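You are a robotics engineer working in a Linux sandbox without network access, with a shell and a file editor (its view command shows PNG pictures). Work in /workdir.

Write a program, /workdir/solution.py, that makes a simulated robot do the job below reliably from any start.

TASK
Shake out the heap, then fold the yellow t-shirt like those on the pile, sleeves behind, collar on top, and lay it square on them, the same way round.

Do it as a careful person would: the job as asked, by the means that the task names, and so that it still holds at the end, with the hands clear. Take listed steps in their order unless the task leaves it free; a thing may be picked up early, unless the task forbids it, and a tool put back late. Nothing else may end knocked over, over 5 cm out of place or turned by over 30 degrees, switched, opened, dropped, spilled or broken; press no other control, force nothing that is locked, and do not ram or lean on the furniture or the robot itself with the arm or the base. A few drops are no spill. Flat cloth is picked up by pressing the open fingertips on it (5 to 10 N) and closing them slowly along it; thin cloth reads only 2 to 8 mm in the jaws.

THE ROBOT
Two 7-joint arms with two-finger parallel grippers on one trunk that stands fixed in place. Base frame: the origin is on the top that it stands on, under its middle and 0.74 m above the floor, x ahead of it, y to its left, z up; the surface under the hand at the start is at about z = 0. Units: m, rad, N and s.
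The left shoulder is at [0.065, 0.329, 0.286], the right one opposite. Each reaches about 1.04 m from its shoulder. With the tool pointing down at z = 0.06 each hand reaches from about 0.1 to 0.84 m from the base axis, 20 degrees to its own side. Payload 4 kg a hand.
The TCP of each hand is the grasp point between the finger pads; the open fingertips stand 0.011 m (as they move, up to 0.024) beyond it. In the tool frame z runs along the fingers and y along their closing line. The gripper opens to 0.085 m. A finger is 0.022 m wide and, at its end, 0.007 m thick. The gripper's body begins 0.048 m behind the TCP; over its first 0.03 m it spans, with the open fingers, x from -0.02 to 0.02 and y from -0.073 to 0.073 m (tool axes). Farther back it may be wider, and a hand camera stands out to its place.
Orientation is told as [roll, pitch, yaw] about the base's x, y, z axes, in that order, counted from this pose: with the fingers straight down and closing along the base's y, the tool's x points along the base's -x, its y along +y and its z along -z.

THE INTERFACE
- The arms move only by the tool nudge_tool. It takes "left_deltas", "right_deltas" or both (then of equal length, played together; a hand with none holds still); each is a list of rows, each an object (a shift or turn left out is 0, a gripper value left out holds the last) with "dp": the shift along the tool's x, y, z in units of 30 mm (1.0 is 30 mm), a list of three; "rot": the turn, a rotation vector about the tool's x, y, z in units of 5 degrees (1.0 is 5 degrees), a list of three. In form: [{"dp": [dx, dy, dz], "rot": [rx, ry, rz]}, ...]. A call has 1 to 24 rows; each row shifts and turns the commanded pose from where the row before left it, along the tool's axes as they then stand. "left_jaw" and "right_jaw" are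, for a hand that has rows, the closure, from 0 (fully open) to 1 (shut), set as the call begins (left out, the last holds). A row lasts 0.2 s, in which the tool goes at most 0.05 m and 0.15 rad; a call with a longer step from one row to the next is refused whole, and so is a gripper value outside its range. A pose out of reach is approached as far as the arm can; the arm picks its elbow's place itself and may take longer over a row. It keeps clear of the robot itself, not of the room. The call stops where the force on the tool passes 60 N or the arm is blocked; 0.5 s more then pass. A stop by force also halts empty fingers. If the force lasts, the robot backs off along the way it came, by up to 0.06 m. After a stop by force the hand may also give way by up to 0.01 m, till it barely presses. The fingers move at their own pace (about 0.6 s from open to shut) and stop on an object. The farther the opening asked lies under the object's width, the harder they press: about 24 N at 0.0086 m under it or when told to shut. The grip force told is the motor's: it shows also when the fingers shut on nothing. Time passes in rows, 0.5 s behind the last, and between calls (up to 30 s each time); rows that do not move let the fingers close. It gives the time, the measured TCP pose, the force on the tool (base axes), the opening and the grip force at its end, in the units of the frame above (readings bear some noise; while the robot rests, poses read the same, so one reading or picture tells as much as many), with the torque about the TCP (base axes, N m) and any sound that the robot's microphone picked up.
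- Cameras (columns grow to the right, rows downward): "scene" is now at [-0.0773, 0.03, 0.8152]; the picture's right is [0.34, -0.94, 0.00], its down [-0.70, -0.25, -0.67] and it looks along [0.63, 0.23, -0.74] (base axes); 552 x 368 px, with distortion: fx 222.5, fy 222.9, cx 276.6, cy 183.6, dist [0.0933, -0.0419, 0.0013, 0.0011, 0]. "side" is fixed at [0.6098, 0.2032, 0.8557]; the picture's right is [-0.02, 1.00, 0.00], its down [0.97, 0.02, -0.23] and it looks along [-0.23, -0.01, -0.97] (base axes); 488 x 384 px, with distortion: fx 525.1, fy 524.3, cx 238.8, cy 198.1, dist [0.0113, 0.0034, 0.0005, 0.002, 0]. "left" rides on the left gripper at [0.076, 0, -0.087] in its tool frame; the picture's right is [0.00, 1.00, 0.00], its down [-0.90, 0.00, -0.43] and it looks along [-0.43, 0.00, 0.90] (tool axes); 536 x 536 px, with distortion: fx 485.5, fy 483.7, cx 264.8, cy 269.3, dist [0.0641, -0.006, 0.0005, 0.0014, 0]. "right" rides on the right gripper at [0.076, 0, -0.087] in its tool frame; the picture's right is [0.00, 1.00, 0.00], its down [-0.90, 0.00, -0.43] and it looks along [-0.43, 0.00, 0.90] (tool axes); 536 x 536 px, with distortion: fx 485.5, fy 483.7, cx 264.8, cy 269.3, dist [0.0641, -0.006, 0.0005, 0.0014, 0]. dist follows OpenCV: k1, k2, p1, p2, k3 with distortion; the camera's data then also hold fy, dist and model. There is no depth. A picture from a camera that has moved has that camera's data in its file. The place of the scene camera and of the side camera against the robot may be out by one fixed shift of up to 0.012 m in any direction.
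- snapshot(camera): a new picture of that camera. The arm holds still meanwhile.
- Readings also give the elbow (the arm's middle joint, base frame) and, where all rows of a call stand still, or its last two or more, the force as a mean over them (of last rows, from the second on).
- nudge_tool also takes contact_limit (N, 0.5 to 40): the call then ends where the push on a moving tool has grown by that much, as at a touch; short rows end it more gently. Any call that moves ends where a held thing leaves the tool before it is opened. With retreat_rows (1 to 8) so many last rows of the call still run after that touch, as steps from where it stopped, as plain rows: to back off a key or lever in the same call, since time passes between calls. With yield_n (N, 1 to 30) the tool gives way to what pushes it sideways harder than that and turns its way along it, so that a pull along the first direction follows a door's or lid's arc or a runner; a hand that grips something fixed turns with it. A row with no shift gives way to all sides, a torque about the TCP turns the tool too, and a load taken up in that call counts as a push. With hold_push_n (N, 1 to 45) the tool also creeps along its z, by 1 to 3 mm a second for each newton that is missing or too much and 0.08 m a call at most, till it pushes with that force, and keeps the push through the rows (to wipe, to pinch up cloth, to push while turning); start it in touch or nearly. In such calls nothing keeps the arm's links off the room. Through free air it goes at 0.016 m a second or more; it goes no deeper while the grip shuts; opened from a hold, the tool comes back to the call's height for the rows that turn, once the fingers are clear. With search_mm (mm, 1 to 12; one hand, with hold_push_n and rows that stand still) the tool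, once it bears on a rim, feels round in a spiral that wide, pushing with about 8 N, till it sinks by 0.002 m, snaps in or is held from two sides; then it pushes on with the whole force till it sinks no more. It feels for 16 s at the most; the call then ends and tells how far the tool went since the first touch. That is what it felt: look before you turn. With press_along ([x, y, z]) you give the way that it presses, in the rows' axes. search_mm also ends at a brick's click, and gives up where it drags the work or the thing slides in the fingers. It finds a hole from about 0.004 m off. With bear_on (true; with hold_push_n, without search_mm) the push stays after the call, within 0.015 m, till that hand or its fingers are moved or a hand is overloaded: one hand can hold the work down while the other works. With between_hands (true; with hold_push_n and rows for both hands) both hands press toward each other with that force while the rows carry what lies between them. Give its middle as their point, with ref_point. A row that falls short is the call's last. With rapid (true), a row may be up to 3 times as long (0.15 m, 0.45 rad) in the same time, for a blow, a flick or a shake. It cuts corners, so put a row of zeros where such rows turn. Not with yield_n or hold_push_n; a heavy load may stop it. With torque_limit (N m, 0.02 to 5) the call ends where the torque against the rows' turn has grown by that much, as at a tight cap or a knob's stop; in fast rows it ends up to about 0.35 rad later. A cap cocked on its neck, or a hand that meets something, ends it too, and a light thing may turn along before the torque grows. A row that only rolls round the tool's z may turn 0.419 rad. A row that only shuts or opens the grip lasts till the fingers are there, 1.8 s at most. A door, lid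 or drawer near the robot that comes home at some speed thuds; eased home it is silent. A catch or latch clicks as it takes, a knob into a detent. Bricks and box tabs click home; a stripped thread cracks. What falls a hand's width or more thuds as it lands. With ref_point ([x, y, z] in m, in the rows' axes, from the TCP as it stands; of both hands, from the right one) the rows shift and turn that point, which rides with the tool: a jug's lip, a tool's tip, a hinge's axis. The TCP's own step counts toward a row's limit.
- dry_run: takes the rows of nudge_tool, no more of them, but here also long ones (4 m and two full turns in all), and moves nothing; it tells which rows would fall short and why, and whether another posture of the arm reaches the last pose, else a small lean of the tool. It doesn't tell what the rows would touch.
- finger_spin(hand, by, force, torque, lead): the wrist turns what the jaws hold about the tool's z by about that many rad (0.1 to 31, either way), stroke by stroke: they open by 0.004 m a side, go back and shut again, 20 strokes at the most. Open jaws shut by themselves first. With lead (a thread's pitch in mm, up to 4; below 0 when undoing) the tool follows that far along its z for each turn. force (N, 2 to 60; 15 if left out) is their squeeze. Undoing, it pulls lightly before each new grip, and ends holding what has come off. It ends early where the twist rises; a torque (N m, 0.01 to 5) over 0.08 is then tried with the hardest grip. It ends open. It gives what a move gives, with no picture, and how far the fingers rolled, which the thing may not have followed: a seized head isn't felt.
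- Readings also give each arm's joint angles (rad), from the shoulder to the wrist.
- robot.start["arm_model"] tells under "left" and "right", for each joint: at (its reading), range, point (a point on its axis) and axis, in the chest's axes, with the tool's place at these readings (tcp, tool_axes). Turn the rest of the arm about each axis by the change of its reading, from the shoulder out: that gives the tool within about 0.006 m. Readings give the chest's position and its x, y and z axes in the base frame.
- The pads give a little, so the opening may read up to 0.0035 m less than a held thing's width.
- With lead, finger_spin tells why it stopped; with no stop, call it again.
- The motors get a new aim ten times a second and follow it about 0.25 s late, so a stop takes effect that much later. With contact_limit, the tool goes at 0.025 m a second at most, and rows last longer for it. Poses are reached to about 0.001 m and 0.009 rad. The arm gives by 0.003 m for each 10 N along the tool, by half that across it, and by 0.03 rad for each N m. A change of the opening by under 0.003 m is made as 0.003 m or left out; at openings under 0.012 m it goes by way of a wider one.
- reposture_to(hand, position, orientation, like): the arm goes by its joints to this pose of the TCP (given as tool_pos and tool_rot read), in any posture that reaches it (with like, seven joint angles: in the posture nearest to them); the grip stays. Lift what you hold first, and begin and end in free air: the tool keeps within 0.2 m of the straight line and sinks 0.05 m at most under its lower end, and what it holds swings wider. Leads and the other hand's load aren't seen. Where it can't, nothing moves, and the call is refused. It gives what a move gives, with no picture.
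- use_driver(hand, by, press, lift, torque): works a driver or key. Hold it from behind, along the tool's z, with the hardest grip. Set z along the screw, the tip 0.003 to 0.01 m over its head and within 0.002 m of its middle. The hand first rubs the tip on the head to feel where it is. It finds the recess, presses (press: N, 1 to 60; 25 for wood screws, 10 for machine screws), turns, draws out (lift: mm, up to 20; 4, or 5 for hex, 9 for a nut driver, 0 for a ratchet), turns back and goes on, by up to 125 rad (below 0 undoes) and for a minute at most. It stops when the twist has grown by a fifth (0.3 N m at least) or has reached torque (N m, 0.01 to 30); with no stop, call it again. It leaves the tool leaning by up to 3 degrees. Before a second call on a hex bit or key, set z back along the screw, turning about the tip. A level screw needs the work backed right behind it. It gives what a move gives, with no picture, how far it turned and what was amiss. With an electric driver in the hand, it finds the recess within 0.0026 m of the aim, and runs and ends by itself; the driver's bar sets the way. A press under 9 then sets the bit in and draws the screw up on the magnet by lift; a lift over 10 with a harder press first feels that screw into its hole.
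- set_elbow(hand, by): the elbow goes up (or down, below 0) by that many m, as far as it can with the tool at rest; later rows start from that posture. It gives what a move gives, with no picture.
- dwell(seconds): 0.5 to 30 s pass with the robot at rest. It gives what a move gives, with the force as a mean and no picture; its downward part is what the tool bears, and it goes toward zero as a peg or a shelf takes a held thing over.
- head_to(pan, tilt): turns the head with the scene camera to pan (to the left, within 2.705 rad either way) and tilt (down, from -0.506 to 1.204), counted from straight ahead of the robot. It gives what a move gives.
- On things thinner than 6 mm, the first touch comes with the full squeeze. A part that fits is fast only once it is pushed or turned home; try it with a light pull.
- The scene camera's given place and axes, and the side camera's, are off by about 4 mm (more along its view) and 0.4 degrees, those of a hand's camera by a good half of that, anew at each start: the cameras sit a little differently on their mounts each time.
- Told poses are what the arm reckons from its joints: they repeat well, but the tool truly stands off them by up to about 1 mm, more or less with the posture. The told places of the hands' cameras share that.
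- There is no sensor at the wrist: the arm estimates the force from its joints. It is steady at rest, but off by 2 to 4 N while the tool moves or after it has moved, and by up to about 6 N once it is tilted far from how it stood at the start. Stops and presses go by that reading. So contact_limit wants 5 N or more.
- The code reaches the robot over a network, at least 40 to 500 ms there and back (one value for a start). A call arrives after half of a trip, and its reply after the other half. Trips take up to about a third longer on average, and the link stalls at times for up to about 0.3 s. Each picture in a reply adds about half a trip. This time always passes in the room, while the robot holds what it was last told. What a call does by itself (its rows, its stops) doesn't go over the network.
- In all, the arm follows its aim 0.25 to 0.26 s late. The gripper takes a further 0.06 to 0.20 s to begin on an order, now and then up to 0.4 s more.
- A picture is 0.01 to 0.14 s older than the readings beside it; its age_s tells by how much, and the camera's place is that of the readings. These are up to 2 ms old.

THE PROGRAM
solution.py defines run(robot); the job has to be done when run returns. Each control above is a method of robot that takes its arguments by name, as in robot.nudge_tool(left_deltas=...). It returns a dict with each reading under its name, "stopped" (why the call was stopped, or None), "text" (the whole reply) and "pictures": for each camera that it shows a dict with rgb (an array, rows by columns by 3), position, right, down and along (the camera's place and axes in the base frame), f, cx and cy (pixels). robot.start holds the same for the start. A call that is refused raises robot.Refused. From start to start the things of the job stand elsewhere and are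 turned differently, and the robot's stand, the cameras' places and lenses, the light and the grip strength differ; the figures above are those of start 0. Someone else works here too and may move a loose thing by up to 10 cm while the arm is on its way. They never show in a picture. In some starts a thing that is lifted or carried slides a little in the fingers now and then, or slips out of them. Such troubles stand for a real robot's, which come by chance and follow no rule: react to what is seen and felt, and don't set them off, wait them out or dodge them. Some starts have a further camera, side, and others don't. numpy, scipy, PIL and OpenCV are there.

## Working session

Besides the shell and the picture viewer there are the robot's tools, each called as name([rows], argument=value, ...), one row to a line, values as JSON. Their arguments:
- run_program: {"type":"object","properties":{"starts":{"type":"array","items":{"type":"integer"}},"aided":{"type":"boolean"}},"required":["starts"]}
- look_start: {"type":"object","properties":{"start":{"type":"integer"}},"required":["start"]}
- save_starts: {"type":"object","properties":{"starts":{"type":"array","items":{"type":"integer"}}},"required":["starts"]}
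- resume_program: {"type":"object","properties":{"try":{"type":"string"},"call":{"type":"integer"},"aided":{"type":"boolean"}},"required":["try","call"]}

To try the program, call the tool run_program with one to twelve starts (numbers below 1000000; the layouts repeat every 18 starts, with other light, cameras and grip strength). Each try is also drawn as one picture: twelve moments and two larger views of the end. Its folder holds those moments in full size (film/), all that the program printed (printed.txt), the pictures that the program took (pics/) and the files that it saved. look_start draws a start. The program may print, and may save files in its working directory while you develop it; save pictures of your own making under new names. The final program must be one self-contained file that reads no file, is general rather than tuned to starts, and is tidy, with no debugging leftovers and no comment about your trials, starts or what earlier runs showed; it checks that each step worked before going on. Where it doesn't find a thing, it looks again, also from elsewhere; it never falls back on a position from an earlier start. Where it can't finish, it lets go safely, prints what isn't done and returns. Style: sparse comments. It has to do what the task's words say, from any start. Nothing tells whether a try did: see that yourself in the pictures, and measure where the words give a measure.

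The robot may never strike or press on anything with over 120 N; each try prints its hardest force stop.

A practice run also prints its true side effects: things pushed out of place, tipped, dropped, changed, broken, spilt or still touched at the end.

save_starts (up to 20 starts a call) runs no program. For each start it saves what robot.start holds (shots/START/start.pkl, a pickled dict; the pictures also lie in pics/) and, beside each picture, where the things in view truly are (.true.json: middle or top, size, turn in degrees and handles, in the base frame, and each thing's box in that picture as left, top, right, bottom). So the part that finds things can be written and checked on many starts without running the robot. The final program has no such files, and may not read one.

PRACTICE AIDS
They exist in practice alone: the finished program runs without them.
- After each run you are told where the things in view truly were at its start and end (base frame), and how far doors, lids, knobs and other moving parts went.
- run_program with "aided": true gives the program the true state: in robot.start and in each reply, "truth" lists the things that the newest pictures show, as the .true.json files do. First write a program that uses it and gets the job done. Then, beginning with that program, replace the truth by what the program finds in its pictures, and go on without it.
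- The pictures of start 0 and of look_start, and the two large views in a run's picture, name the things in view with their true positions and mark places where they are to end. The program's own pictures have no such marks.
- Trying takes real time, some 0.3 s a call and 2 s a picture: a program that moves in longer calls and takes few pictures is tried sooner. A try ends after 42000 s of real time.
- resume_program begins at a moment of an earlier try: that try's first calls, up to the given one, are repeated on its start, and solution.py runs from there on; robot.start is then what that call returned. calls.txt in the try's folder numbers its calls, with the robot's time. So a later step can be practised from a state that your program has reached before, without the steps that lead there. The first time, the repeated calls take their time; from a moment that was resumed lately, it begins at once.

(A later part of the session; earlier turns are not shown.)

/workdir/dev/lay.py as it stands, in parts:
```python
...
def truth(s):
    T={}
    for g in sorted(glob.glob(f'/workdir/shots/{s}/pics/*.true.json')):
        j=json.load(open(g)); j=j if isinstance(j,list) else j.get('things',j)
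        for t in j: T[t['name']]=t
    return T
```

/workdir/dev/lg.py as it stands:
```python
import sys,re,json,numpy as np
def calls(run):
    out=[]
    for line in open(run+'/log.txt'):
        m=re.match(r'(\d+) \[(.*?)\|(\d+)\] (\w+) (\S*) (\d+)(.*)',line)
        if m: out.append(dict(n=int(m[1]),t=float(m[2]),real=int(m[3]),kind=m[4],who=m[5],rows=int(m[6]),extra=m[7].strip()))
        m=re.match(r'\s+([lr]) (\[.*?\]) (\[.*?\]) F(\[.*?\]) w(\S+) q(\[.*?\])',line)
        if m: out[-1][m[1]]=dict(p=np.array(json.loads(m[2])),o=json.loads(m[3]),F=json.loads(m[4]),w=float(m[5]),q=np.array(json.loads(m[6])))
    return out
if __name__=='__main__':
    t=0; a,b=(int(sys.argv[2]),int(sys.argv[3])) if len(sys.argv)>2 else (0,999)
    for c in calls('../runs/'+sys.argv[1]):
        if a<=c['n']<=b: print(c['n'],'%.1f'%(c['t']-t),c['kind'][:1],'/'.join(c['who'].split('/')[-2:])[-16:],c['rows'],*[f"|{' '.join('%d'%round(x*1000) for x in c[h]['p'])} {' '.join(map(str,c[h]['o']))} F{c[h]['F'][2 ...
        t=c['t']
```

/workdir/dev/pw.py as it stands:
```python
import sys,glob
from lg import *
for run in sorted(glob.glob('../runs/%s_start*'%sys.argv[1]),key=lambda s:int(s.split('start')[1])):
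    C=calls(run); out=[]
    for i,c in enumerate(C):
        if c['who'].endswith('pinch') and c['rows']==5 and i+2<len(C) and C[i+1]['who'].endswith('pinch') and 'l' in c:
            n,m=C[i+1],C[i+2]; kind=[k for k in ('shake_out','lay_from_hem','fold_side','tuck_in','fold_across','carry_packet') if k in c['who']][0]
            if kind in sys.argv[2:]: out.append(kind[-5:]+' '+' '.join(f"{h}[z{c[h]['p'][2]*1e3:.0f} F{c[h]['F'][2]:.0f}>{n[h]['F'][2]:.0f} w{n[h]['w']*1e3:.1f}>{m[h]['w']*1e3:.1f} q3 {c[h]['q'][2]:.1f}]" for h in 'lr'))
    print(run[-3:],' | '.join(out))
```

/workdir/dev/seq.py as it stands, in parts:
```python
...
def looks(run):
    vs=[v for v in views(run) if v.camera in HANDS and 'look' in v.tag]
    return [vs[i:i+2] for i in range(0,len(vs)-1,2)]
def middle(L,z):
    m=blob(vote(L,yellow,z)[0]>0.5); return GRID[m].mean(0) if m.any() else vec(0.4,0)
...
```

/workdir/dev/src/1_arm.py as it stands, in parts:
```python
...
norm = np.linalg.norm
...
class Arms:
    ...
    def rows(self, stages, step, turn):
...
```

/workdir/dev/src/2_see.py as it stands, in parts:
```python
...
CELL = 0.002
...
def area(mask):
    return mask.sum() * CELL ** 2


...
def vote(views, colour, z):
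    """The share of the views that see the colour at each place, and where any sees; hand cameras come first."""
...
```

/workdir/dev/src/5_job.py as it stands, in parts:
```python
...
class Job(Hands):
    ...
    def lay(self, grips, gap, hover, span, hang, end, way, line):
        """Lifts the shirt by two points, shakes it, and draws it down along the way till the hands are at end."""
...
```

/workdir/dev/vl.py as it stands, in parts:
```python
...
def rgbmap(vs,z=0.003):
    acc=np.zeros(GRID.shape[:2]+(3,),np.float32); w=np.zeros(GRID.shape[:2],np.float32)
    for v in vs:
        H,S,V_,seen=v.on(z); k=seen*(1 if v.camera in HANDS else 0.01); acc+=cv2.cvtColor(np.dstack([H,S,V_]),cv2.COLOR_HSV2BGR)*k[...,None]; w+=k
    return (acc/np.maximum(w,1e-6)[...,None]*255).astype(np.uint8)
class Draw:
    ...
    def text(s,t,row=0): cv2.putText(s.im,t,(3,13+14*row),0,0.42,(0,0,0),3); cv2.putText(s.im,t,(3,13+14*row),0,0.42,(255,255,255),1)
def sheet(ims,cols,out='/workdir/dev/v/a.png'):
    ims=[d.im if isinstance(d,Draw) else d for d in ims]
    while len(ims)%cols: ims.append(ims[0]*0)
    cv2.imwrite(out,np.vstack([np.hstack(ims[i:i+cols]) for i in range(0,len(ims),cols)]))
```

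```bash
cd /workdir/runs; for s in 242 244 247 249 250 251; do echo == $s; grep -E "^#" 011_start$s/log.txt | cut -c1-200;  grep truth 011_start$s/log.txt | tail -2 | cut -c1-260; done; cat ../dev/seq.py ../dev/hm.py
```

```text
== 242
# cloth area 0.029 motif 0 whole True hem 0.00
# lay to [0.265 0.238] 120
# cloth area 0.096 motif 1 whole True hem 1.14 [ 0.223 -0.03 ] -128.4 False
# lay to [ 0.385 -0.046] -70
# cloth area 0.143 motif 0 whole True hem 1.15 [ 0.387 -0.064] -71.4 True
# frame [ 0.387 -0.064] -71.5 sides [103 103 102  98  95  91  88  87  87  84] [160 159 161 160 161 163 202 206 207 170] ends [-2 -3 -2] [425 424 421]
# frame [ 0.39  -0.064] -70.8 sides [100 100 101  98  95  92  89  88  89  86] [98 96 95 94 95 94 90 89 88 87] ends [-1 -2  0] [426 426 423]
# packet [0.3642 0.0244] -69.4 size 0.207 0.195 fill 0.93 motif 28 beyond 
# pile [ 0.3476 -0.2427] 22.1 top 0.048 size 0.219 0.188
# packet [ 0.3465 -0.2392] 26.6 size 0.220 0.196 fill 0.89 motif 33 beyond [[-7, 16], [9, -9], [-8, 9], [8, -1]]
# DONE
# patted
# packet [ 0.3509 -0.2373] 23.8 size 0.225 0.196 fill 0.89 motif 34 beyond [[5, 11], [11, -3], [-5, 4], [1, 4]]
   truth [0.342, -0.236, 0.066] [[0.409, -0.156, 0.064], [0.423, -0.234, 0.065], [0.38, -0.226, 0.057], [0.322, -0.171, 0.069]] [0.428, -0.191, 0.054] 0.27 0.094 C [[0.465, -0.266, 0.068], [0.394, -0.122, 0.08], [0.22, -0.195, 0.061], [0.298, -0.361, 0.059]]
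   truth [0.343, -0.235, 0.064] [[0.41, -0.157, 0.06], [0.426, -0.231, 0.063], [0.38, -0.226, 0.057], [0.324, -0.17, 0.065]] [0.431, -0.189, 0.055] 0.28 0.091 C [[0.47, -0.262, 0.058], [0.396, -0.118, 0.067], [0.219, -0.194, 0.061], [0.298, -0.361, 0.059]]
== 244
# cloth area 0.029 motif 0 whole True hem 0.00
# lay to [0.16 0.33] -180
# cloth area 0.099 motif 0 whole True hem 1.14 [0.377 0.164] -68.7 False
# lay to [ 0.616 -0.005] -20
# cloth area 0.144 motif 0 whole True hem 1.15 [ 0.632 -0.012] -21.1 True
# frame [ 0.633 -0.019] -22.6 sides [61 63 75 80 85 88 89 90 92 95] [164 161 158 164 163 162 201 204 198 179] ends [-1 -5 65] [429 422 421]
# TROUBLE Trouble('a side did not fold straight')
# cloth area 0.108 motif 0 whole True hem 0.41 [0.222 0.09 ] 159.3 False
# lay to [0.15 0.33] -180
# cloth area 0.093 motif 0 whole True hem 0.83 [0.29  0.139] -79.1 False
# lay to [ 0.616 -0.015] -20
# cloth area 0.146 motif 0 whole True hem 1.15 [ 0.631 -0.02 ] -21.0 True
# frame [ 0.633 -0.024] -22.0 sides [87 88 89 90 91 90 87 88 91 93] [164 159 158 161 162 165 214 234 242 174] ends [ 2 -1  2] [426 423 419]
# frame [ 0.633 -0.029] -22.9 sides [91 92 93 93 93 92 90 90 91 93] [97 98 96 93 90 89 87 89 88 88] ends [-2  0  2] [427 422 420]
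# packet [0.5501 0.0027] -24.0 size 0.224 0.195 fill 0.91 motif 38 beyond 
# pile [ 0.3368 -0.2359] 18.0 top 0.055 size 0.217 0.187
# attempt missed a hand has not got all the layers
# packet [0.5306 0.0169] -29.5 size 0.222 0.195 fill 0.92 motif 39 beyond 
# pile [ 0.3368 -0.2353] 18.3 top 0.055 size 0.217 0.187
# attempt missed a hand has not got all the layers
# packet [0.5087 0.0288] -31.5 size 0.220 0.193 fill 0.93 motif 38 beyond 
# pile [ 0.337  -0.2359] 18.3 top 0.055 size 0.217 0.187
# packet [ 0.3449 -0.2384] 18.9 size 0.209 0.204 fill 0.92 motif 36 beyond [[2, 5], [4, 13], [-12, 15], [-10, 3]]
# DONE
   truth [0.238, -0.264, 0.189] [[0.25, -0.24, 0.256], [0.261, -0.301, 0.275], [0.262, -0.29, 0.187], [0.242, -0.217, 0.198]] [0.282, -0.262, 0.263] 0.12 0.29 C [[0.284, -0.342, 0.234], [0.279, -0.212, 0.246], [0.168, -0.206, 0.132], [0.189, -0.342, 0.136]]
   truth [0.341, -0.236, 0.065] [[0.416, -0.175, 0.064], [0.433, -0.255, 0.064], [0.359, -0.261, 0.056], [0.349, -0.18, 0.062]] [0.442, -0.21, 0.055] 0.27 0.091 C [[0.456, -0.305, 0.048], [0.408, -0.13, 0.07], [0.219, -0.183, 0.067], [0.279, -0.351, 0.078]]
== 247
# cloth area 0.029 motif 0 whole True hem 0.00
# lay to [0.319 0.206] 160
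# cloth area 0.097 motif 4 whole True hem 1.14 [0.529 0.359] 56.8 False
# lay to [0.636 0.085] -20
# cloth area 0.141 motif 0 whole True hem 1.14 [0.651 0.079] -19.0 True
# frame [0.657 0.07 ] -20.9 sides [82 76 75 86 90 90 92 95 97 99] [156 157 159 161 166 166 207 222 206 172] ends [ 3  1 -4] [428 419 418]
# frame [0.654 0.056] -23.1 sides [99 90 84 95 98 96 94 97 97 99] [87 91 95 96 94 94 94 96 96 93] ends [-3  3  1] [429 422 422]
# packet [0.5645 0.1004] -21.1 size 0.215 0.201 fill 0.88 motif 33 beyond 
# pile [ 0.3564 -0.1635] 30.7 top 0.051 size 0.220 0.186
# packet [ 0.3567 -0.1646] 30.4 size 0.212 0.202 fill 0.90 motif 31 beyond [[-4, 6], [-5, 9], [-3, 8], [-4, 7]]
# DONE
   truth [0.273, -0.218, 0.179] [[0.232, -0.139, 0.251], [0.309, -0.243, 0.27], [0.303, -0.26, 0.192], [0.289, -0.189, 0.188]] [0.303, -0.229, 0.279] 0.09 0.297 C [[0.336, -0.288, 0.274], [0.231, -0.132, 0.121], [0.203, -0.14, 0.103], [0.282, -0.311, 0.102]]
   truth [0.353, -0.168, 0.067] [[0.383, -0.046, 0.063], [0.451, -0.155, 0.068], [0.398, -0.2, 0.06], [0.365, -0.141, 0.056]] [0.447, -0.133, 0.057] 0.27 0.092 C [[0.487, -0.196, 0.078], [0.383, -0.046, 0.063], [0.226, -0.124, 0.056], [0.325, -0.299, 0.061]]
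== 249
# cloth area 0.029 motif 0 whole True hem 0.00
# lay to [0.295 0.218] 120
# cloth area 0.095 motif 2 whole True hem 1.14 [0.553 0.138] 10.8 False
# lay to [ 0.626 -0.015] -20
# cloth area 0.144 motif 0 whole True hem 1.14 [ 0.644 -0.023] -21.4 True
# frame [ 0.647 -0.028] -22.5 sides [104 103 102  98  94  93  89  88  89  87] [159 160 159 161 160 162 202 201 196 170] ends [ 1 -2 -1] [426 423 421]
# frame [ 0.65  -0.026] -21.8 sides [100 101 100  97  94  91  90  89  90  89] [104 100  97  96  95  93  90  87  88  84] ends [-1  0  0] [429 425 423]
# packet [0.5698 0.0101] -22.7 size 0.213 0.198 fill 0.90 motif 30 beyond 
# pile [ 0.3701 -0.2758] 26.1 top 0.048 size 0.217 0.187
# packet [ 0.3681 -0.2681] 23.8 size 0.224 0.200 fill 0.92 motif 33 beyond [[9, 10], [1, 3], [6, -6], [-2, 19]]
# DONE
# patted
# packet [ 0.3694 -0.2676] 23.2 size 0.229 0.199 fill 0.91 motif 32 beyond [[14, 8], [4, 4], [8, -8], [-2, 19]]
   truth [0.36, -0.27, 0.064] [[0.417, -0.199, 0.063], [0.464, -0.29, 0.063], [0.416, -0.336, 0.065], [0.357, -0.222, 0.06]] [0.462, -0.227, 0.055] 0.29 0.086 C [[0.489, -0.3, 0.066], [0.418, -0.156, 0.067], [0.229, -0.224, 0.062], [0.31, -0.394, 0.06]]
   truth [0.36, -0.27, 0.063] [[0.417, -0.198, 0.063], [0.465, -0.289, 0.06], [0.415, -0.336, 0.065], [0.357, -0.222, 0.06]] [0.462, -0.226, 0.055] 0.29 0.083 C [[0.493, -0.293, 0.061], [0.415, -0.155, 0.059], [0.228, -0.224, 0.06], [0.309, -0.394, 0.058]]
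== 250
# cloth area 0.029 motif 0 whole True hem 0.00
# lay to [0.16 0.29] -180
# cloth area 0.094 motif 7 whole True hem 1.12 [0.354 0.467] 70.0 False
# lay to [ 0.385 -0.016] -70
# cloth area 0.140 motif 0 whole True hem 1.14 [ 0.392 -0.036] -70.5 True
# frame [ 0.391 -0.037] -70.7 sides [89 90 95 95 95 93 91 91 92 92] [158 161 160 161 162 163 181 213 203 157] ends [ 2  0 -2] [424 421 421]
# frame [ 0.392 -0.039] -70.8 sides [90 92 95 96 95 92 91 91 92 91] [97 96 97 95 94 93 90 91 88 90] ends [ 0  0 -1] [426 423 423]
# packet [0.3616 0.0612] -74.0 size 0.198 0.190 fill 0.94 motif 33 beyond 
# pile [ 0.3682 -0.2364] -18.4 top 0.055 size 0.213 0.184
# packet [ 0.3699 -0.2334] -19.3 size 0.212 0.196 fill 0.89 motif 35 beyond [[2, 8], [-1, 4], [0, 1], [-3, 11]]
# DONE
   truth [0.272, -0.205, 0.181] [[0.301, -0.185, 0.267], [0.274, -0.251, 0.257], [0.247, -0.255, 0.202], [0.294, -0.175, 0.195]] [0.288, -0.221, 0.285] 0.08 0.289 C [[0.309, -0.117, 0.257], [0.284, -0.111, 0.099], [0.213, -0.281, 0.102], [0.271, -0.3, 0.252]]
   truth [0.361, -0.231, 0.066] [[0.456, -0.234, 0.067], [0.431, -0.299, 0.06], [0.359, -0.29, 0.069], [0.394, -0.205, 0.059]] [0.453, -0.27, 0.06] 0.27 0.094 C [[0.479, -0.177, 0.059], [0.299, -0.113, 0.052], [0.239, -0.288, 0.059], [0.419, -0.349, 0.058]]
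== 251
# cloth area 0.029 motif 0 whole True hem 0.00
# lay to [ 0.374 -0.181] -110
# cloth area 0.097 motif 0 whole True hem 1.14 [ 0.613 -0.046] -1.0 False
# lay to [ 0.596 -0.085] -20
# cloth area 0.141 motif 0 whole True hem 1.14 [ 0.615 -0.094] -21.0 True
# frame [ 0.616 -0.099] -22.3 sides [80 86 88 89 90 91 89 90 91 92] [159 160 159 161 162 161 171 192 193 179] ends [ 0 -1 -2] [429 422 421]
# frame [ 0.616 -0.104] -22.6 sides [87 93 92 92 95 94 92 93 93 96] [87 90 94 97 95 94 93 93 94 91] ends [-2 -2  1] [430 423 426]
# packet [ 0.5267 -0.0653] -22.3 size 0.216 0.193 fill 0.91 motif 33 beyond 
# pile [ 0.3607 -0.3084] -21.6 top 0.050 size 0.219 0.187
# packet [ 0.3561 -0.3053] -21.9 size 0.217 0.196 fill 0.89 motif 36 beyond [[-6, 5], [-7, 4], [5, 3], [4, 6]]
# DONE
# patted
# packet [ 0.3553 -0.3044] -22.2 size 0.216 0.197 fill 0.91 motif 36 beyond [[-7, 6], [-9, 4], [6, 2], [4, 8]]
   truth [0.354, -0.307, 0.066] [[0.452, -0.315, 0.064], [0.41, -0.382, 0.07], [0.35, -0.365, 0.063], [0.396, -0.275, 0.061]] [0.445, -0.337, 0.061] 0.27 0.087 C [[0.47, -0.247, 0.081], [0.302, -0.183, 0.056], [0.229, -0.357, 0.072], [0.414, -0.424, 0.079]]
   truth [0.354, -0.307, 0.064] [[0.452, -0.317, 0.061], [0.41, -0.383, 0.067], [0.35, -0.366, 0.063], [0.396, -0.275, 0.06]] [0.444, -0.338, 0.057] 0.27 0.082 C [[0.474, -0.248, 0.069], [0.302, -0.183, 0.056], [0.229, -0.357, 0.069], [0.413, -0.426, 0.071]]
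# python3 seq.py RUN starts... : one row of top views per start
from vl import *
def looks(run):
    vs=[v for v in views(run) if v.camera in HANDS and 'look' in v.tag]
    return [vs[i:i+2] for i in range(0,len(vs)-1,2)]
def middle(L,z):
    m=blob(vote(L,yellow,z)[0]>0.5); return GRID[m].mean(0) if m.any() else vec(0.4,0)
if __name__=='__main__':
    rows=[]; first=int(os.environ.get('FIRST',3)); px=int(os.environ.get('PX',200))
    for S in sys.argv[2:]:
        Ls=looks(f'../runs/{sys.argv[1]}_start{S}')[first:]; row=[]
        for i,L in enumerate(Ls):
            c=middle(L,0.005); A=area(vote(L,yellow,0.005)[0]>0.5); half=0.3 if A>0.1 else 0.26 if A>0.065 else 0.18
            d=Draw(rgbmap(L[-1:] if i==len(Ls)-1 else L,0.06 if i==len(Ls)-1 else 0.005),c,half,(px+.5)*CELL/2/half); d.text(f'{S} #{L[0].n}'); row.append(d.im[:px,:px])
        rows.append(row)
    n=max(map(len,rows)); sheet([im for r in rows for im in r+[r[0]*0]*(n-len(r))],n)
# stereo height map of the last look: python3 hm.py RUN starts...
from seq import *
def sweep(L,c,u,half,zs,res=0.001):
    n=int(2*half/res); a=half-(np.arange(n)+.5)*res
    XY=c+a[:,None,None]*u+a[None,:,None]*perp(u); sc=[]; cols=[]
    G=[]
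    for v in L:
        g=np.log(v.picture['rgb'].astype(np.float32).sum(2)+10); G.append(cv2.GaussianBlur(g,(0,0),0.8)-cv2.GaussianBlur(g,(0,0),5))
    for z in zs:
        P=[project(v.picture,np.dstack([XY,np.full((n,n),z)]))[0].astype(np.float32) for v in L]
        A,B=[cv2.remap(g,p,None,cv2.INTER_LINEAR) for g,p in zip(G,P)]; A=np.clip(A,-.04,.04); B=np.clip(B,-.04,.04)
        f=lambda x:cv2.GaussianBlur(x,(0,0),4)
        C=[cv2.remap(np.ascontiguousarray(v.picture['rgb']),p,None,cv2.INTER_LINEAR).astype(np.float32) for v,p in zip(L,P)]
        ch=[x/(x.sum(2,keepdims=True)+1) for x in C]
        sc.append(f(A*B)/np.sqrt(f(A*A)*f(B*B)+1e-12)-f(np.minimum(np.abs(ch[0]-ch[1]).sum(2),0.3))*2); cols.append(((C[0]+C[1])/2).astype(np.uint8))
    sc=np.array(sc); cost=1-sc; tot=0
    for ax in (1,2):
        for rev in (1,-1):
            X=np.moveaxis(cost,ax,0)[::rev].copy()
            for i in range(1,n):
                p=X[i-1]; m=p.min(0); q=np.minimum(p,m+4.0); q[1:]=np.minimum(q[1:],p[:-1]+0.5); q[:-1]=np.minimum(q[:-1],p[1:]+0.5); X[i]+=q-m
            tot=tot+np.moveaxis(X[::rev],0,ax)
    k=tot.argmin(0); return zs[k],np.take_along_axis(np.array(cols),k[None,...,None],0)[0],XY
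if __name__=='__main__':
    ims=[];hs=[]
    for S in sys.argv[2:]:
        b=lay.truth(int(S)%18)['folded blue t-shirt']; c=np.array(b['centre'][:2]); u=heading(math.radians(b['yaw']+90))
        L=looks(f'../runs/{sys.argv[1]}_start{S}')[-1]; Z,col,XY=sweep(L,c,u,0.16,np.arange(0.0,0.115,0.0015))
        hsv=cv2.split(cv2.cvtColor(col.astype(np.float32)/255,cv2.COLOR_RGB2HSV)); m=blob(opened(yellow(*hsv),0.004))
        p=XY[m]-c; a,t=p@u,p@perp(u); zz=Z[m&~grown(~m,0.02)]-0.052
        print(S,'edges vs pile (mm, + sticks out): collar %.0f fold %.0f left %.0f right %.0f'%(a.max()*1e3-114.5,-a.min()*1e3-114.5,t.max()*1e3-94.5,-t.min()*1e3-94.5),'fill %.2f'%(m.sum()*1e-6/np.ptp(a)/np.ptp(t)),'thick p5/50/95',(np.percentile(zz,[5,50,95])*1e3).round())
        h=cv2.applyColorMap(np.uint8(np.clip((Z-0.05)/0.05,0,1)*255),cv2.COLORMAP_TURBO); h[~m]=0; im=col[...,::-1].copy()
        for x in (im,h): cv2.rectangle(x,(160-94,160-114),(160+94,160+114),(255,255,255),1)
        cv2.putText(im,S,(3,15),0,0.5,(0,0,0),2); ims+=[im,h] if os.environ.get('H') else [im]
    sheet(ims,4)
```

```bash
cd /workdir/dev; cat > sq.py <<'EOF'
# python3 sq.py RUN start:k,k,k ... : chosen looks (index among looks), one row per start
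from seq import *
px=int(os.environ.get('PX',240)); rows=[]
for a in sys.argv[2:]:
    S,_,ks=a.partition(':'); Ls=looks(f'../runs/{sys.argv[1]}_start{S}')
    ks=[int(k) for k in (ks or os.environ.get('K','3,4,5,6,7,8')).split(',')]; row=[]
    for k in ks:
        if k>=len(Ls): continue
        L=Ls[k]; c=middle(L,0.005); A=area(vote(L,yellow,0.005)[0]>0.5); half=0.3 if A>0.1 else 0.26 if A>0.06 else 0.17
        P=lay.truth(int(S)%18)['folded blue t-shirt']['centre'][:2]; on=norm(c-P)<0.07
        if on: c=np.array(P)
        d=Draw(rgbmap(L[-1:] if on else L,0.062 if on else 0.015 if A<0.06 else 0.005),c,half,(px+.5)*CELL/2/half); d.text(f'{S} k{k} #{L[0].n}'); row.append(d.im[:px,:px])
    rows.append(row)
if os.environ.get('COLS'): sheet(sum(rows,[]),int(os.environ['COLS']))
else: n=max(map(len,rows)); sheet([im for r in rows for im in r+[r[0]*0]*(n-len(r))],n)
EOF
PX=290 python3 sq.py 011 235:3,4,5,6 236:3,4,5,6,8 238:3,4,5,6,8 241:3,4,5,6,12 245:3,4,5,6
```

```text
(no output)
```

View /workdir/dev/v/a.png

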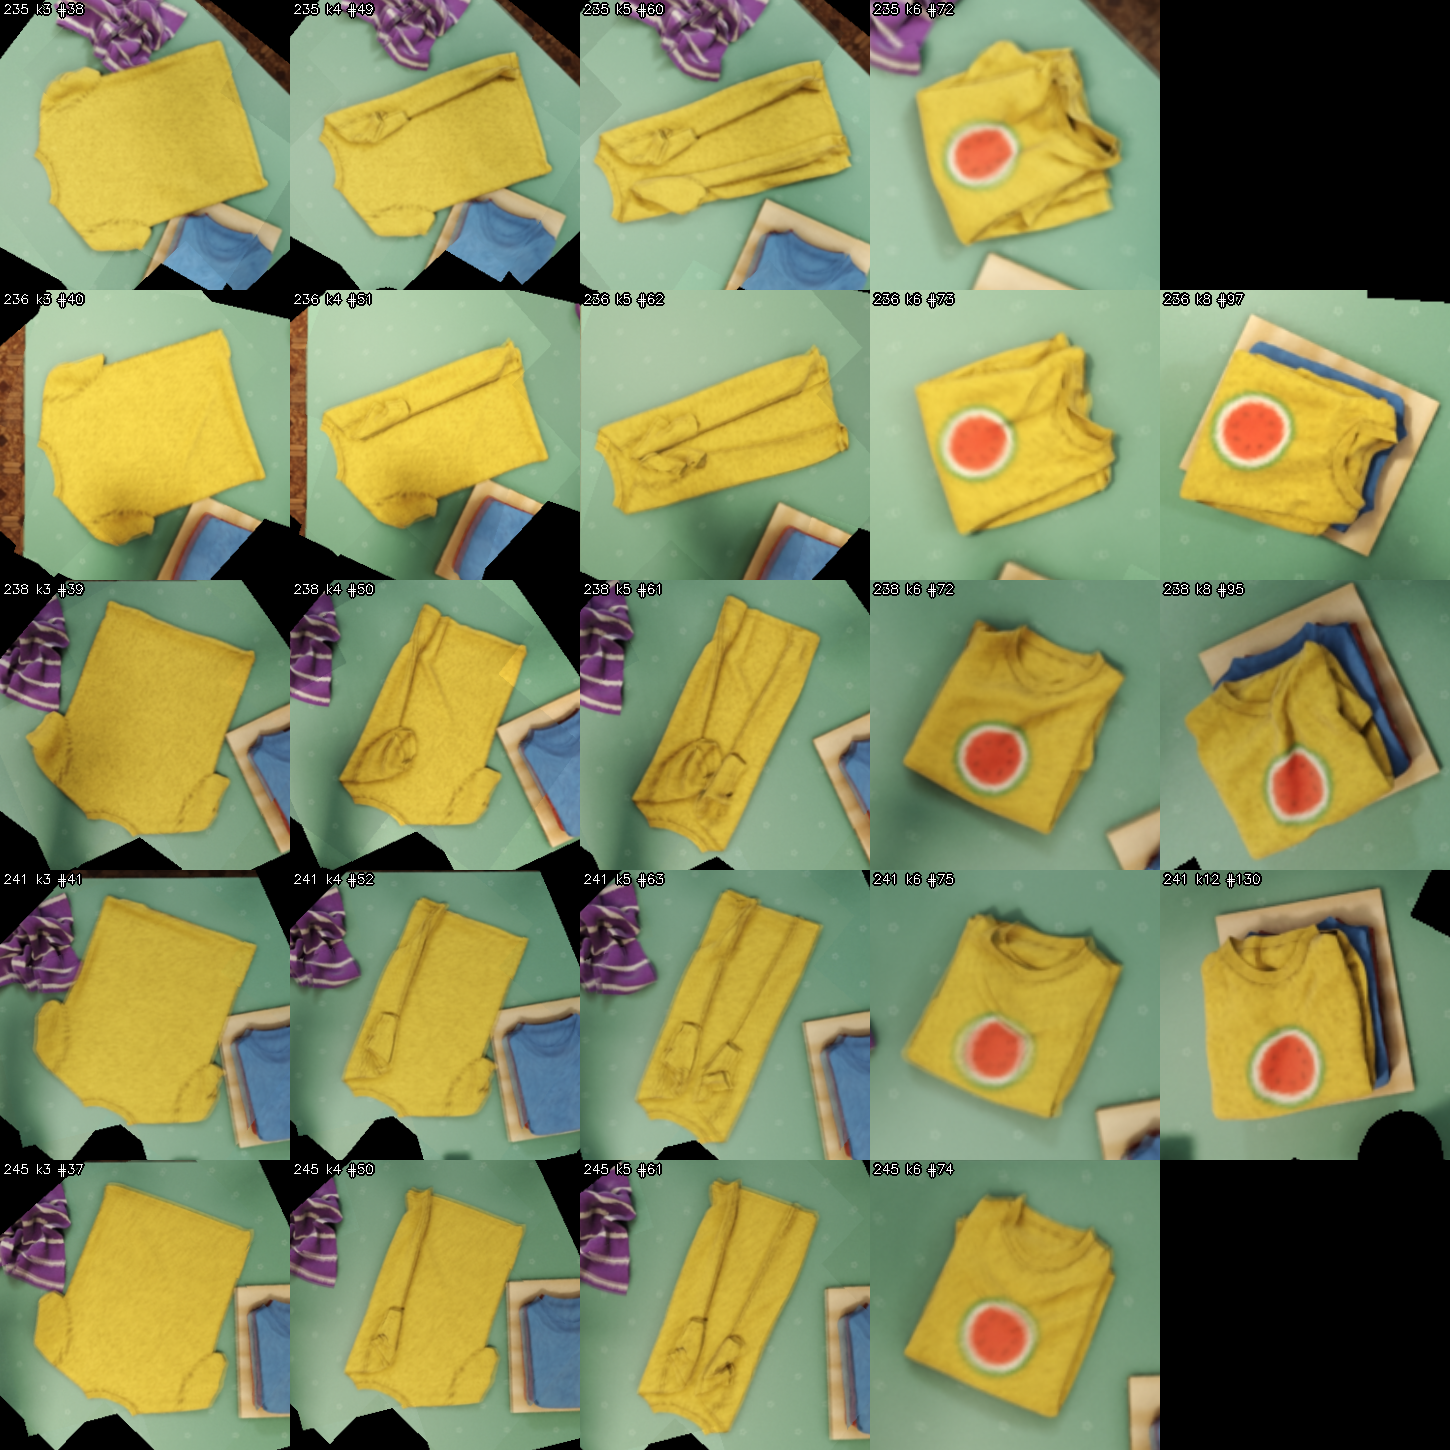

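```bash
cd /workdir/dev; PX=290 python3 sq.py 011 242:3,4,5,6,8 243:3,4 244:3,4,11,12,18 247:3,4,5,6,8 249:3,4,5,6,8; python3 pw.py 011 fold_across carry_packet | cut -c1-250
```

```text
235 cross l[z29 F5>6 w5.3>4.2 q3 -0.1] r[z27 F4>6 w3.0>3.0 q3 -0.3]
236 cross l[z26 F4>8 w4.0>4.0 q3 -0.1] r[z27 F4>4 w2.8>2.8 q3 -0.1] | acket l[z28 F4>10 w8.0>7.2 q3 0.4] r[z28 F6>5 w7.2>6.8 q3 0.0]
238 cross l[z27 F1>6 w4.1>3.2 q3 0.2] r[z26 F6>8 w4.1>3.6 q3 -0.2] | acket l[z28 F4>10 w8.0>7.7 q3 -0.2] r[z27 F5>11 w8.3>7.1 q3 0.3]
241 cross l[z27 F7>8 w4.0>4.0 q3 0.1] r[z25 F3>7 w4.4>4.0 q3 -0.2] | acket l[z27 F5>12 w7.6>40.4 q3 -0.3] r[z26 F4>8 w6.4>40.4 q3 0.3] | acket l[z27 F6>11 w6.8>39.6 q3 -0.3] r[z26 F4>9 w7.6>39.6 q3 0.3] | acket l[z27 F6>12 w8.4>7.6 q3 -0.3] r[z27 F3>
242 cross l[z27 F6>7 w5.5>3.2 q3 -0.2] r[z29 F6>7 w3.6>3.2 q3 -0.6] | acket l[z27 F4>9 w9.1>8.0 q3 -0.5] r[z29 F2>6 w8.7>8.7 q3 0.0]
243 
244 cross l[z27 F5>6 w4.3>4.3 q3 0.3] r[z27 F4>8 w4.3>4.1 q3 -0.1] | acket l[z27 F4>9 w6.4>40.3 q3 0.1] r[z28 F2>8 w7.5>40.3 q3 0.4] | acket l[z28 F5>10 w4.9>40.9 q3 -0.0] r[z28 F3>7 w7.2>40.0 q3 0.2] | acket l[z28 F4>10 w7.2>6.1 q3 -0.1] r[z27 F3>8 
245 cross l[z27 F6>4 w4.3>4.3 q3 -0.0] r[z26 F4>7 w4.0>4.0 q3 -0.1] | cross l[z26 F6>5 w2.3>2.3 q3 0.2] r[z25 F6>8 w3.6>3.2 q3 -0.2]
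247 cross l[z27 F1>5 w3.9>3.9 q3 0.2] r[z26 F4>6 w7.6>6.4 q3 -0.2] | acket l[z26 F3>8 w8.4>7.6 q3 -0.3] r[z26 F4>9 w10.1>8.4 q3 0.2]
249 cross l[z28 F4>8 w4.4>4.4 q3 0.0] r[z26 F5>7 w6.0>4.4 q3 -0.2] | acket l[z27 F4>11 w8.0>7.6 q3 -0.2] r[z26 F2>8 w7.6>6.9 q3 0.1]
250 cross l[z27 F6>7 w4.0>4.0 q3 -0.3] r[z29 F4>6 w3.6>3.6 q3 -0.4] | acket l[z27 F2>12 w8.8>8.0 q3 0.3] r[z29 F2>6 w8.8>8.8 q3 -0.1]
251 cross l[z26 F4>6 w7.2>6.7 q3 0.2] r[z26 F5>7 w5.3>4.8 q3 0.2] | acket l[z28 F4>8 w9.2>7.9 q3 -0.4] r[z26 F2>9 w8.4>7.6 q3 0.3]
```

View /workdir/dev/v/a.png

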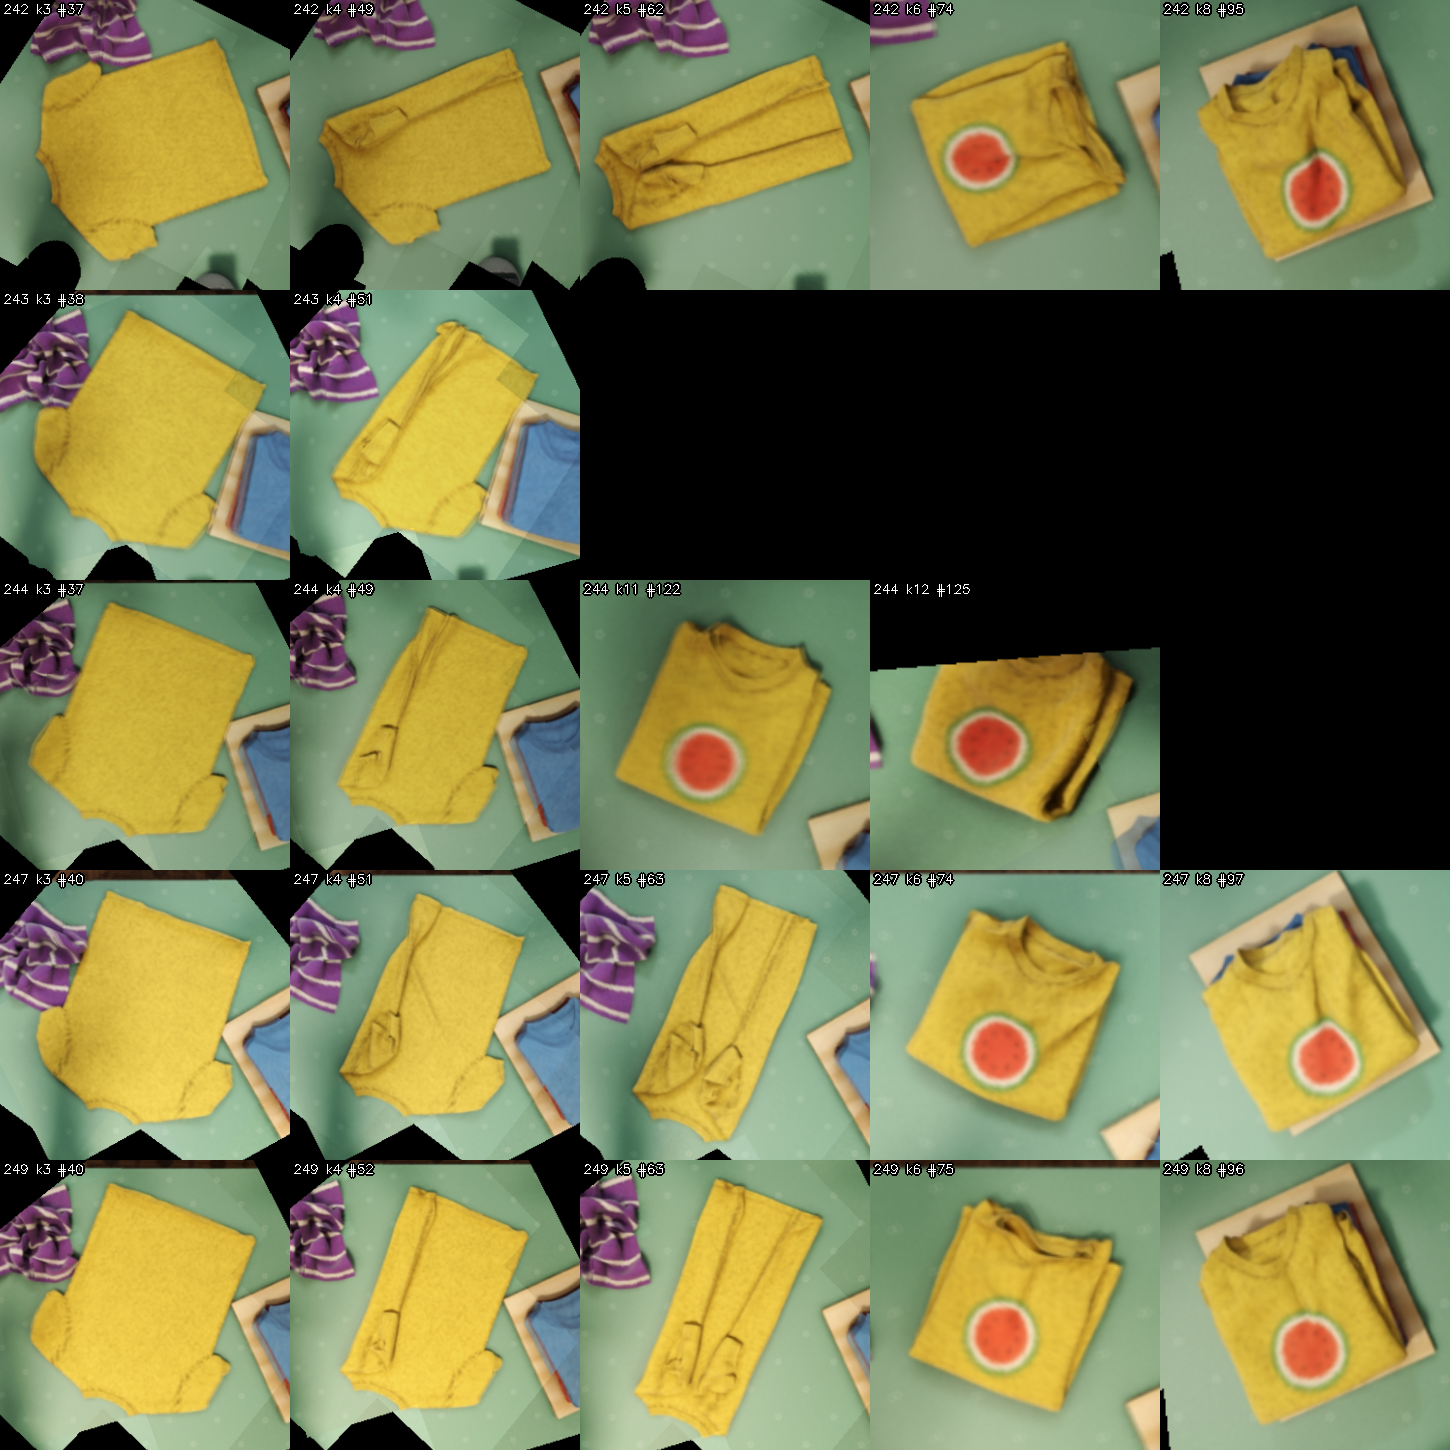

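```bash
cd /workdir/dev; cat v4.py lg.py; python3 v4.py 011 3 243 244 247 249
```

```text
from seq import *
from lg import calls
ims=[]
for S in sys.argv[3:]:
    run=f'../runs/{sys.argv[1]}_start{S}'; Ls=looks(run); k=int(sys.argv[2]); C=calls(run)
    A,B=Ls[k],Ls[k+1]; c=middle(A,0.004)
    for L in (A,B):
        d=Draw(rgbmap(L,0.004),c,0.29,1.2); d.text(f'{S} #{L[0].n}')
        for x in C:
            if A[0].n<x['n']<B[0].n and 'l' in x and x['l']['p'][2]<0.06:
                for h in 'lr':
                    q=np.r_[x[h]['p'],np.radians(x[h]['o'])]; p=fingertips(q); R=axes(q)
                    for s in (1,-1): d.line([p+s*R[:,1]*x[h]['w']/2+R[:,0]*0.011,p+s*R[:,1]*x[h]['w']/2-R[:,0]*0.011],(255,0,0) if x[h]['w']>0.02 else (0,0,255))
        ims.append(d)
sheet(ims,4)
import sys,re,json,numpy as np
def calls(run):
    out=[]
    for line in open(run+'/log.txt'):
        m=re.match(r'(\d+) \[(.*?)\|(\d+)\] (\w+) (\S*) (\d+)(.*)',line)
        if m: out.append(dict(n=int(m[1]),t=float(m[2]),real=int(m[3]),kind=m[4],who=m[5],rows=int(m[6]),extra=m[7].strip()))
        m=re.match(r'\s+([lr]) (\[.*?\]) (\[.*?\]) F(\[.*?\]) w(\S+) q(\[.*?\])',line)
        if m: out[-1][m[1]]=dict(p=np.array(json.loads(m[2])),o=json.loads(m[3]),F=json.loads(m[4]),w=float(m[5]),q=np.array(json.loads(m[6])))
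    return out
if __name__=='__main__':
    t=0; a,b=(int(sys.argv[2]),int(sys.argv[3])) if len(sys.argv)>2 else (0,999)
    for c in calls('../runs/'+sys.argv[1]):
        if a<=c['n']<=b: print(c['n'],'%.1f'%(c['t']-t),c['kind'][:1],'/'.join(c['who'].split('/')[-2:])[-16:],c['rows'],*[f"|{' '.join('%d'%round(x*1000) for x in c[h]['p'])} {' '.join(map(str,c[h]['o']))} F{c[h]['F'][2]:.0f} w{c[h]['w']*1000:.1f} q{' '.join('%.1f'%x for x in c[h]['q'])}" for h in 'lr'],c['extra'][:90])
        t=c['t']
```

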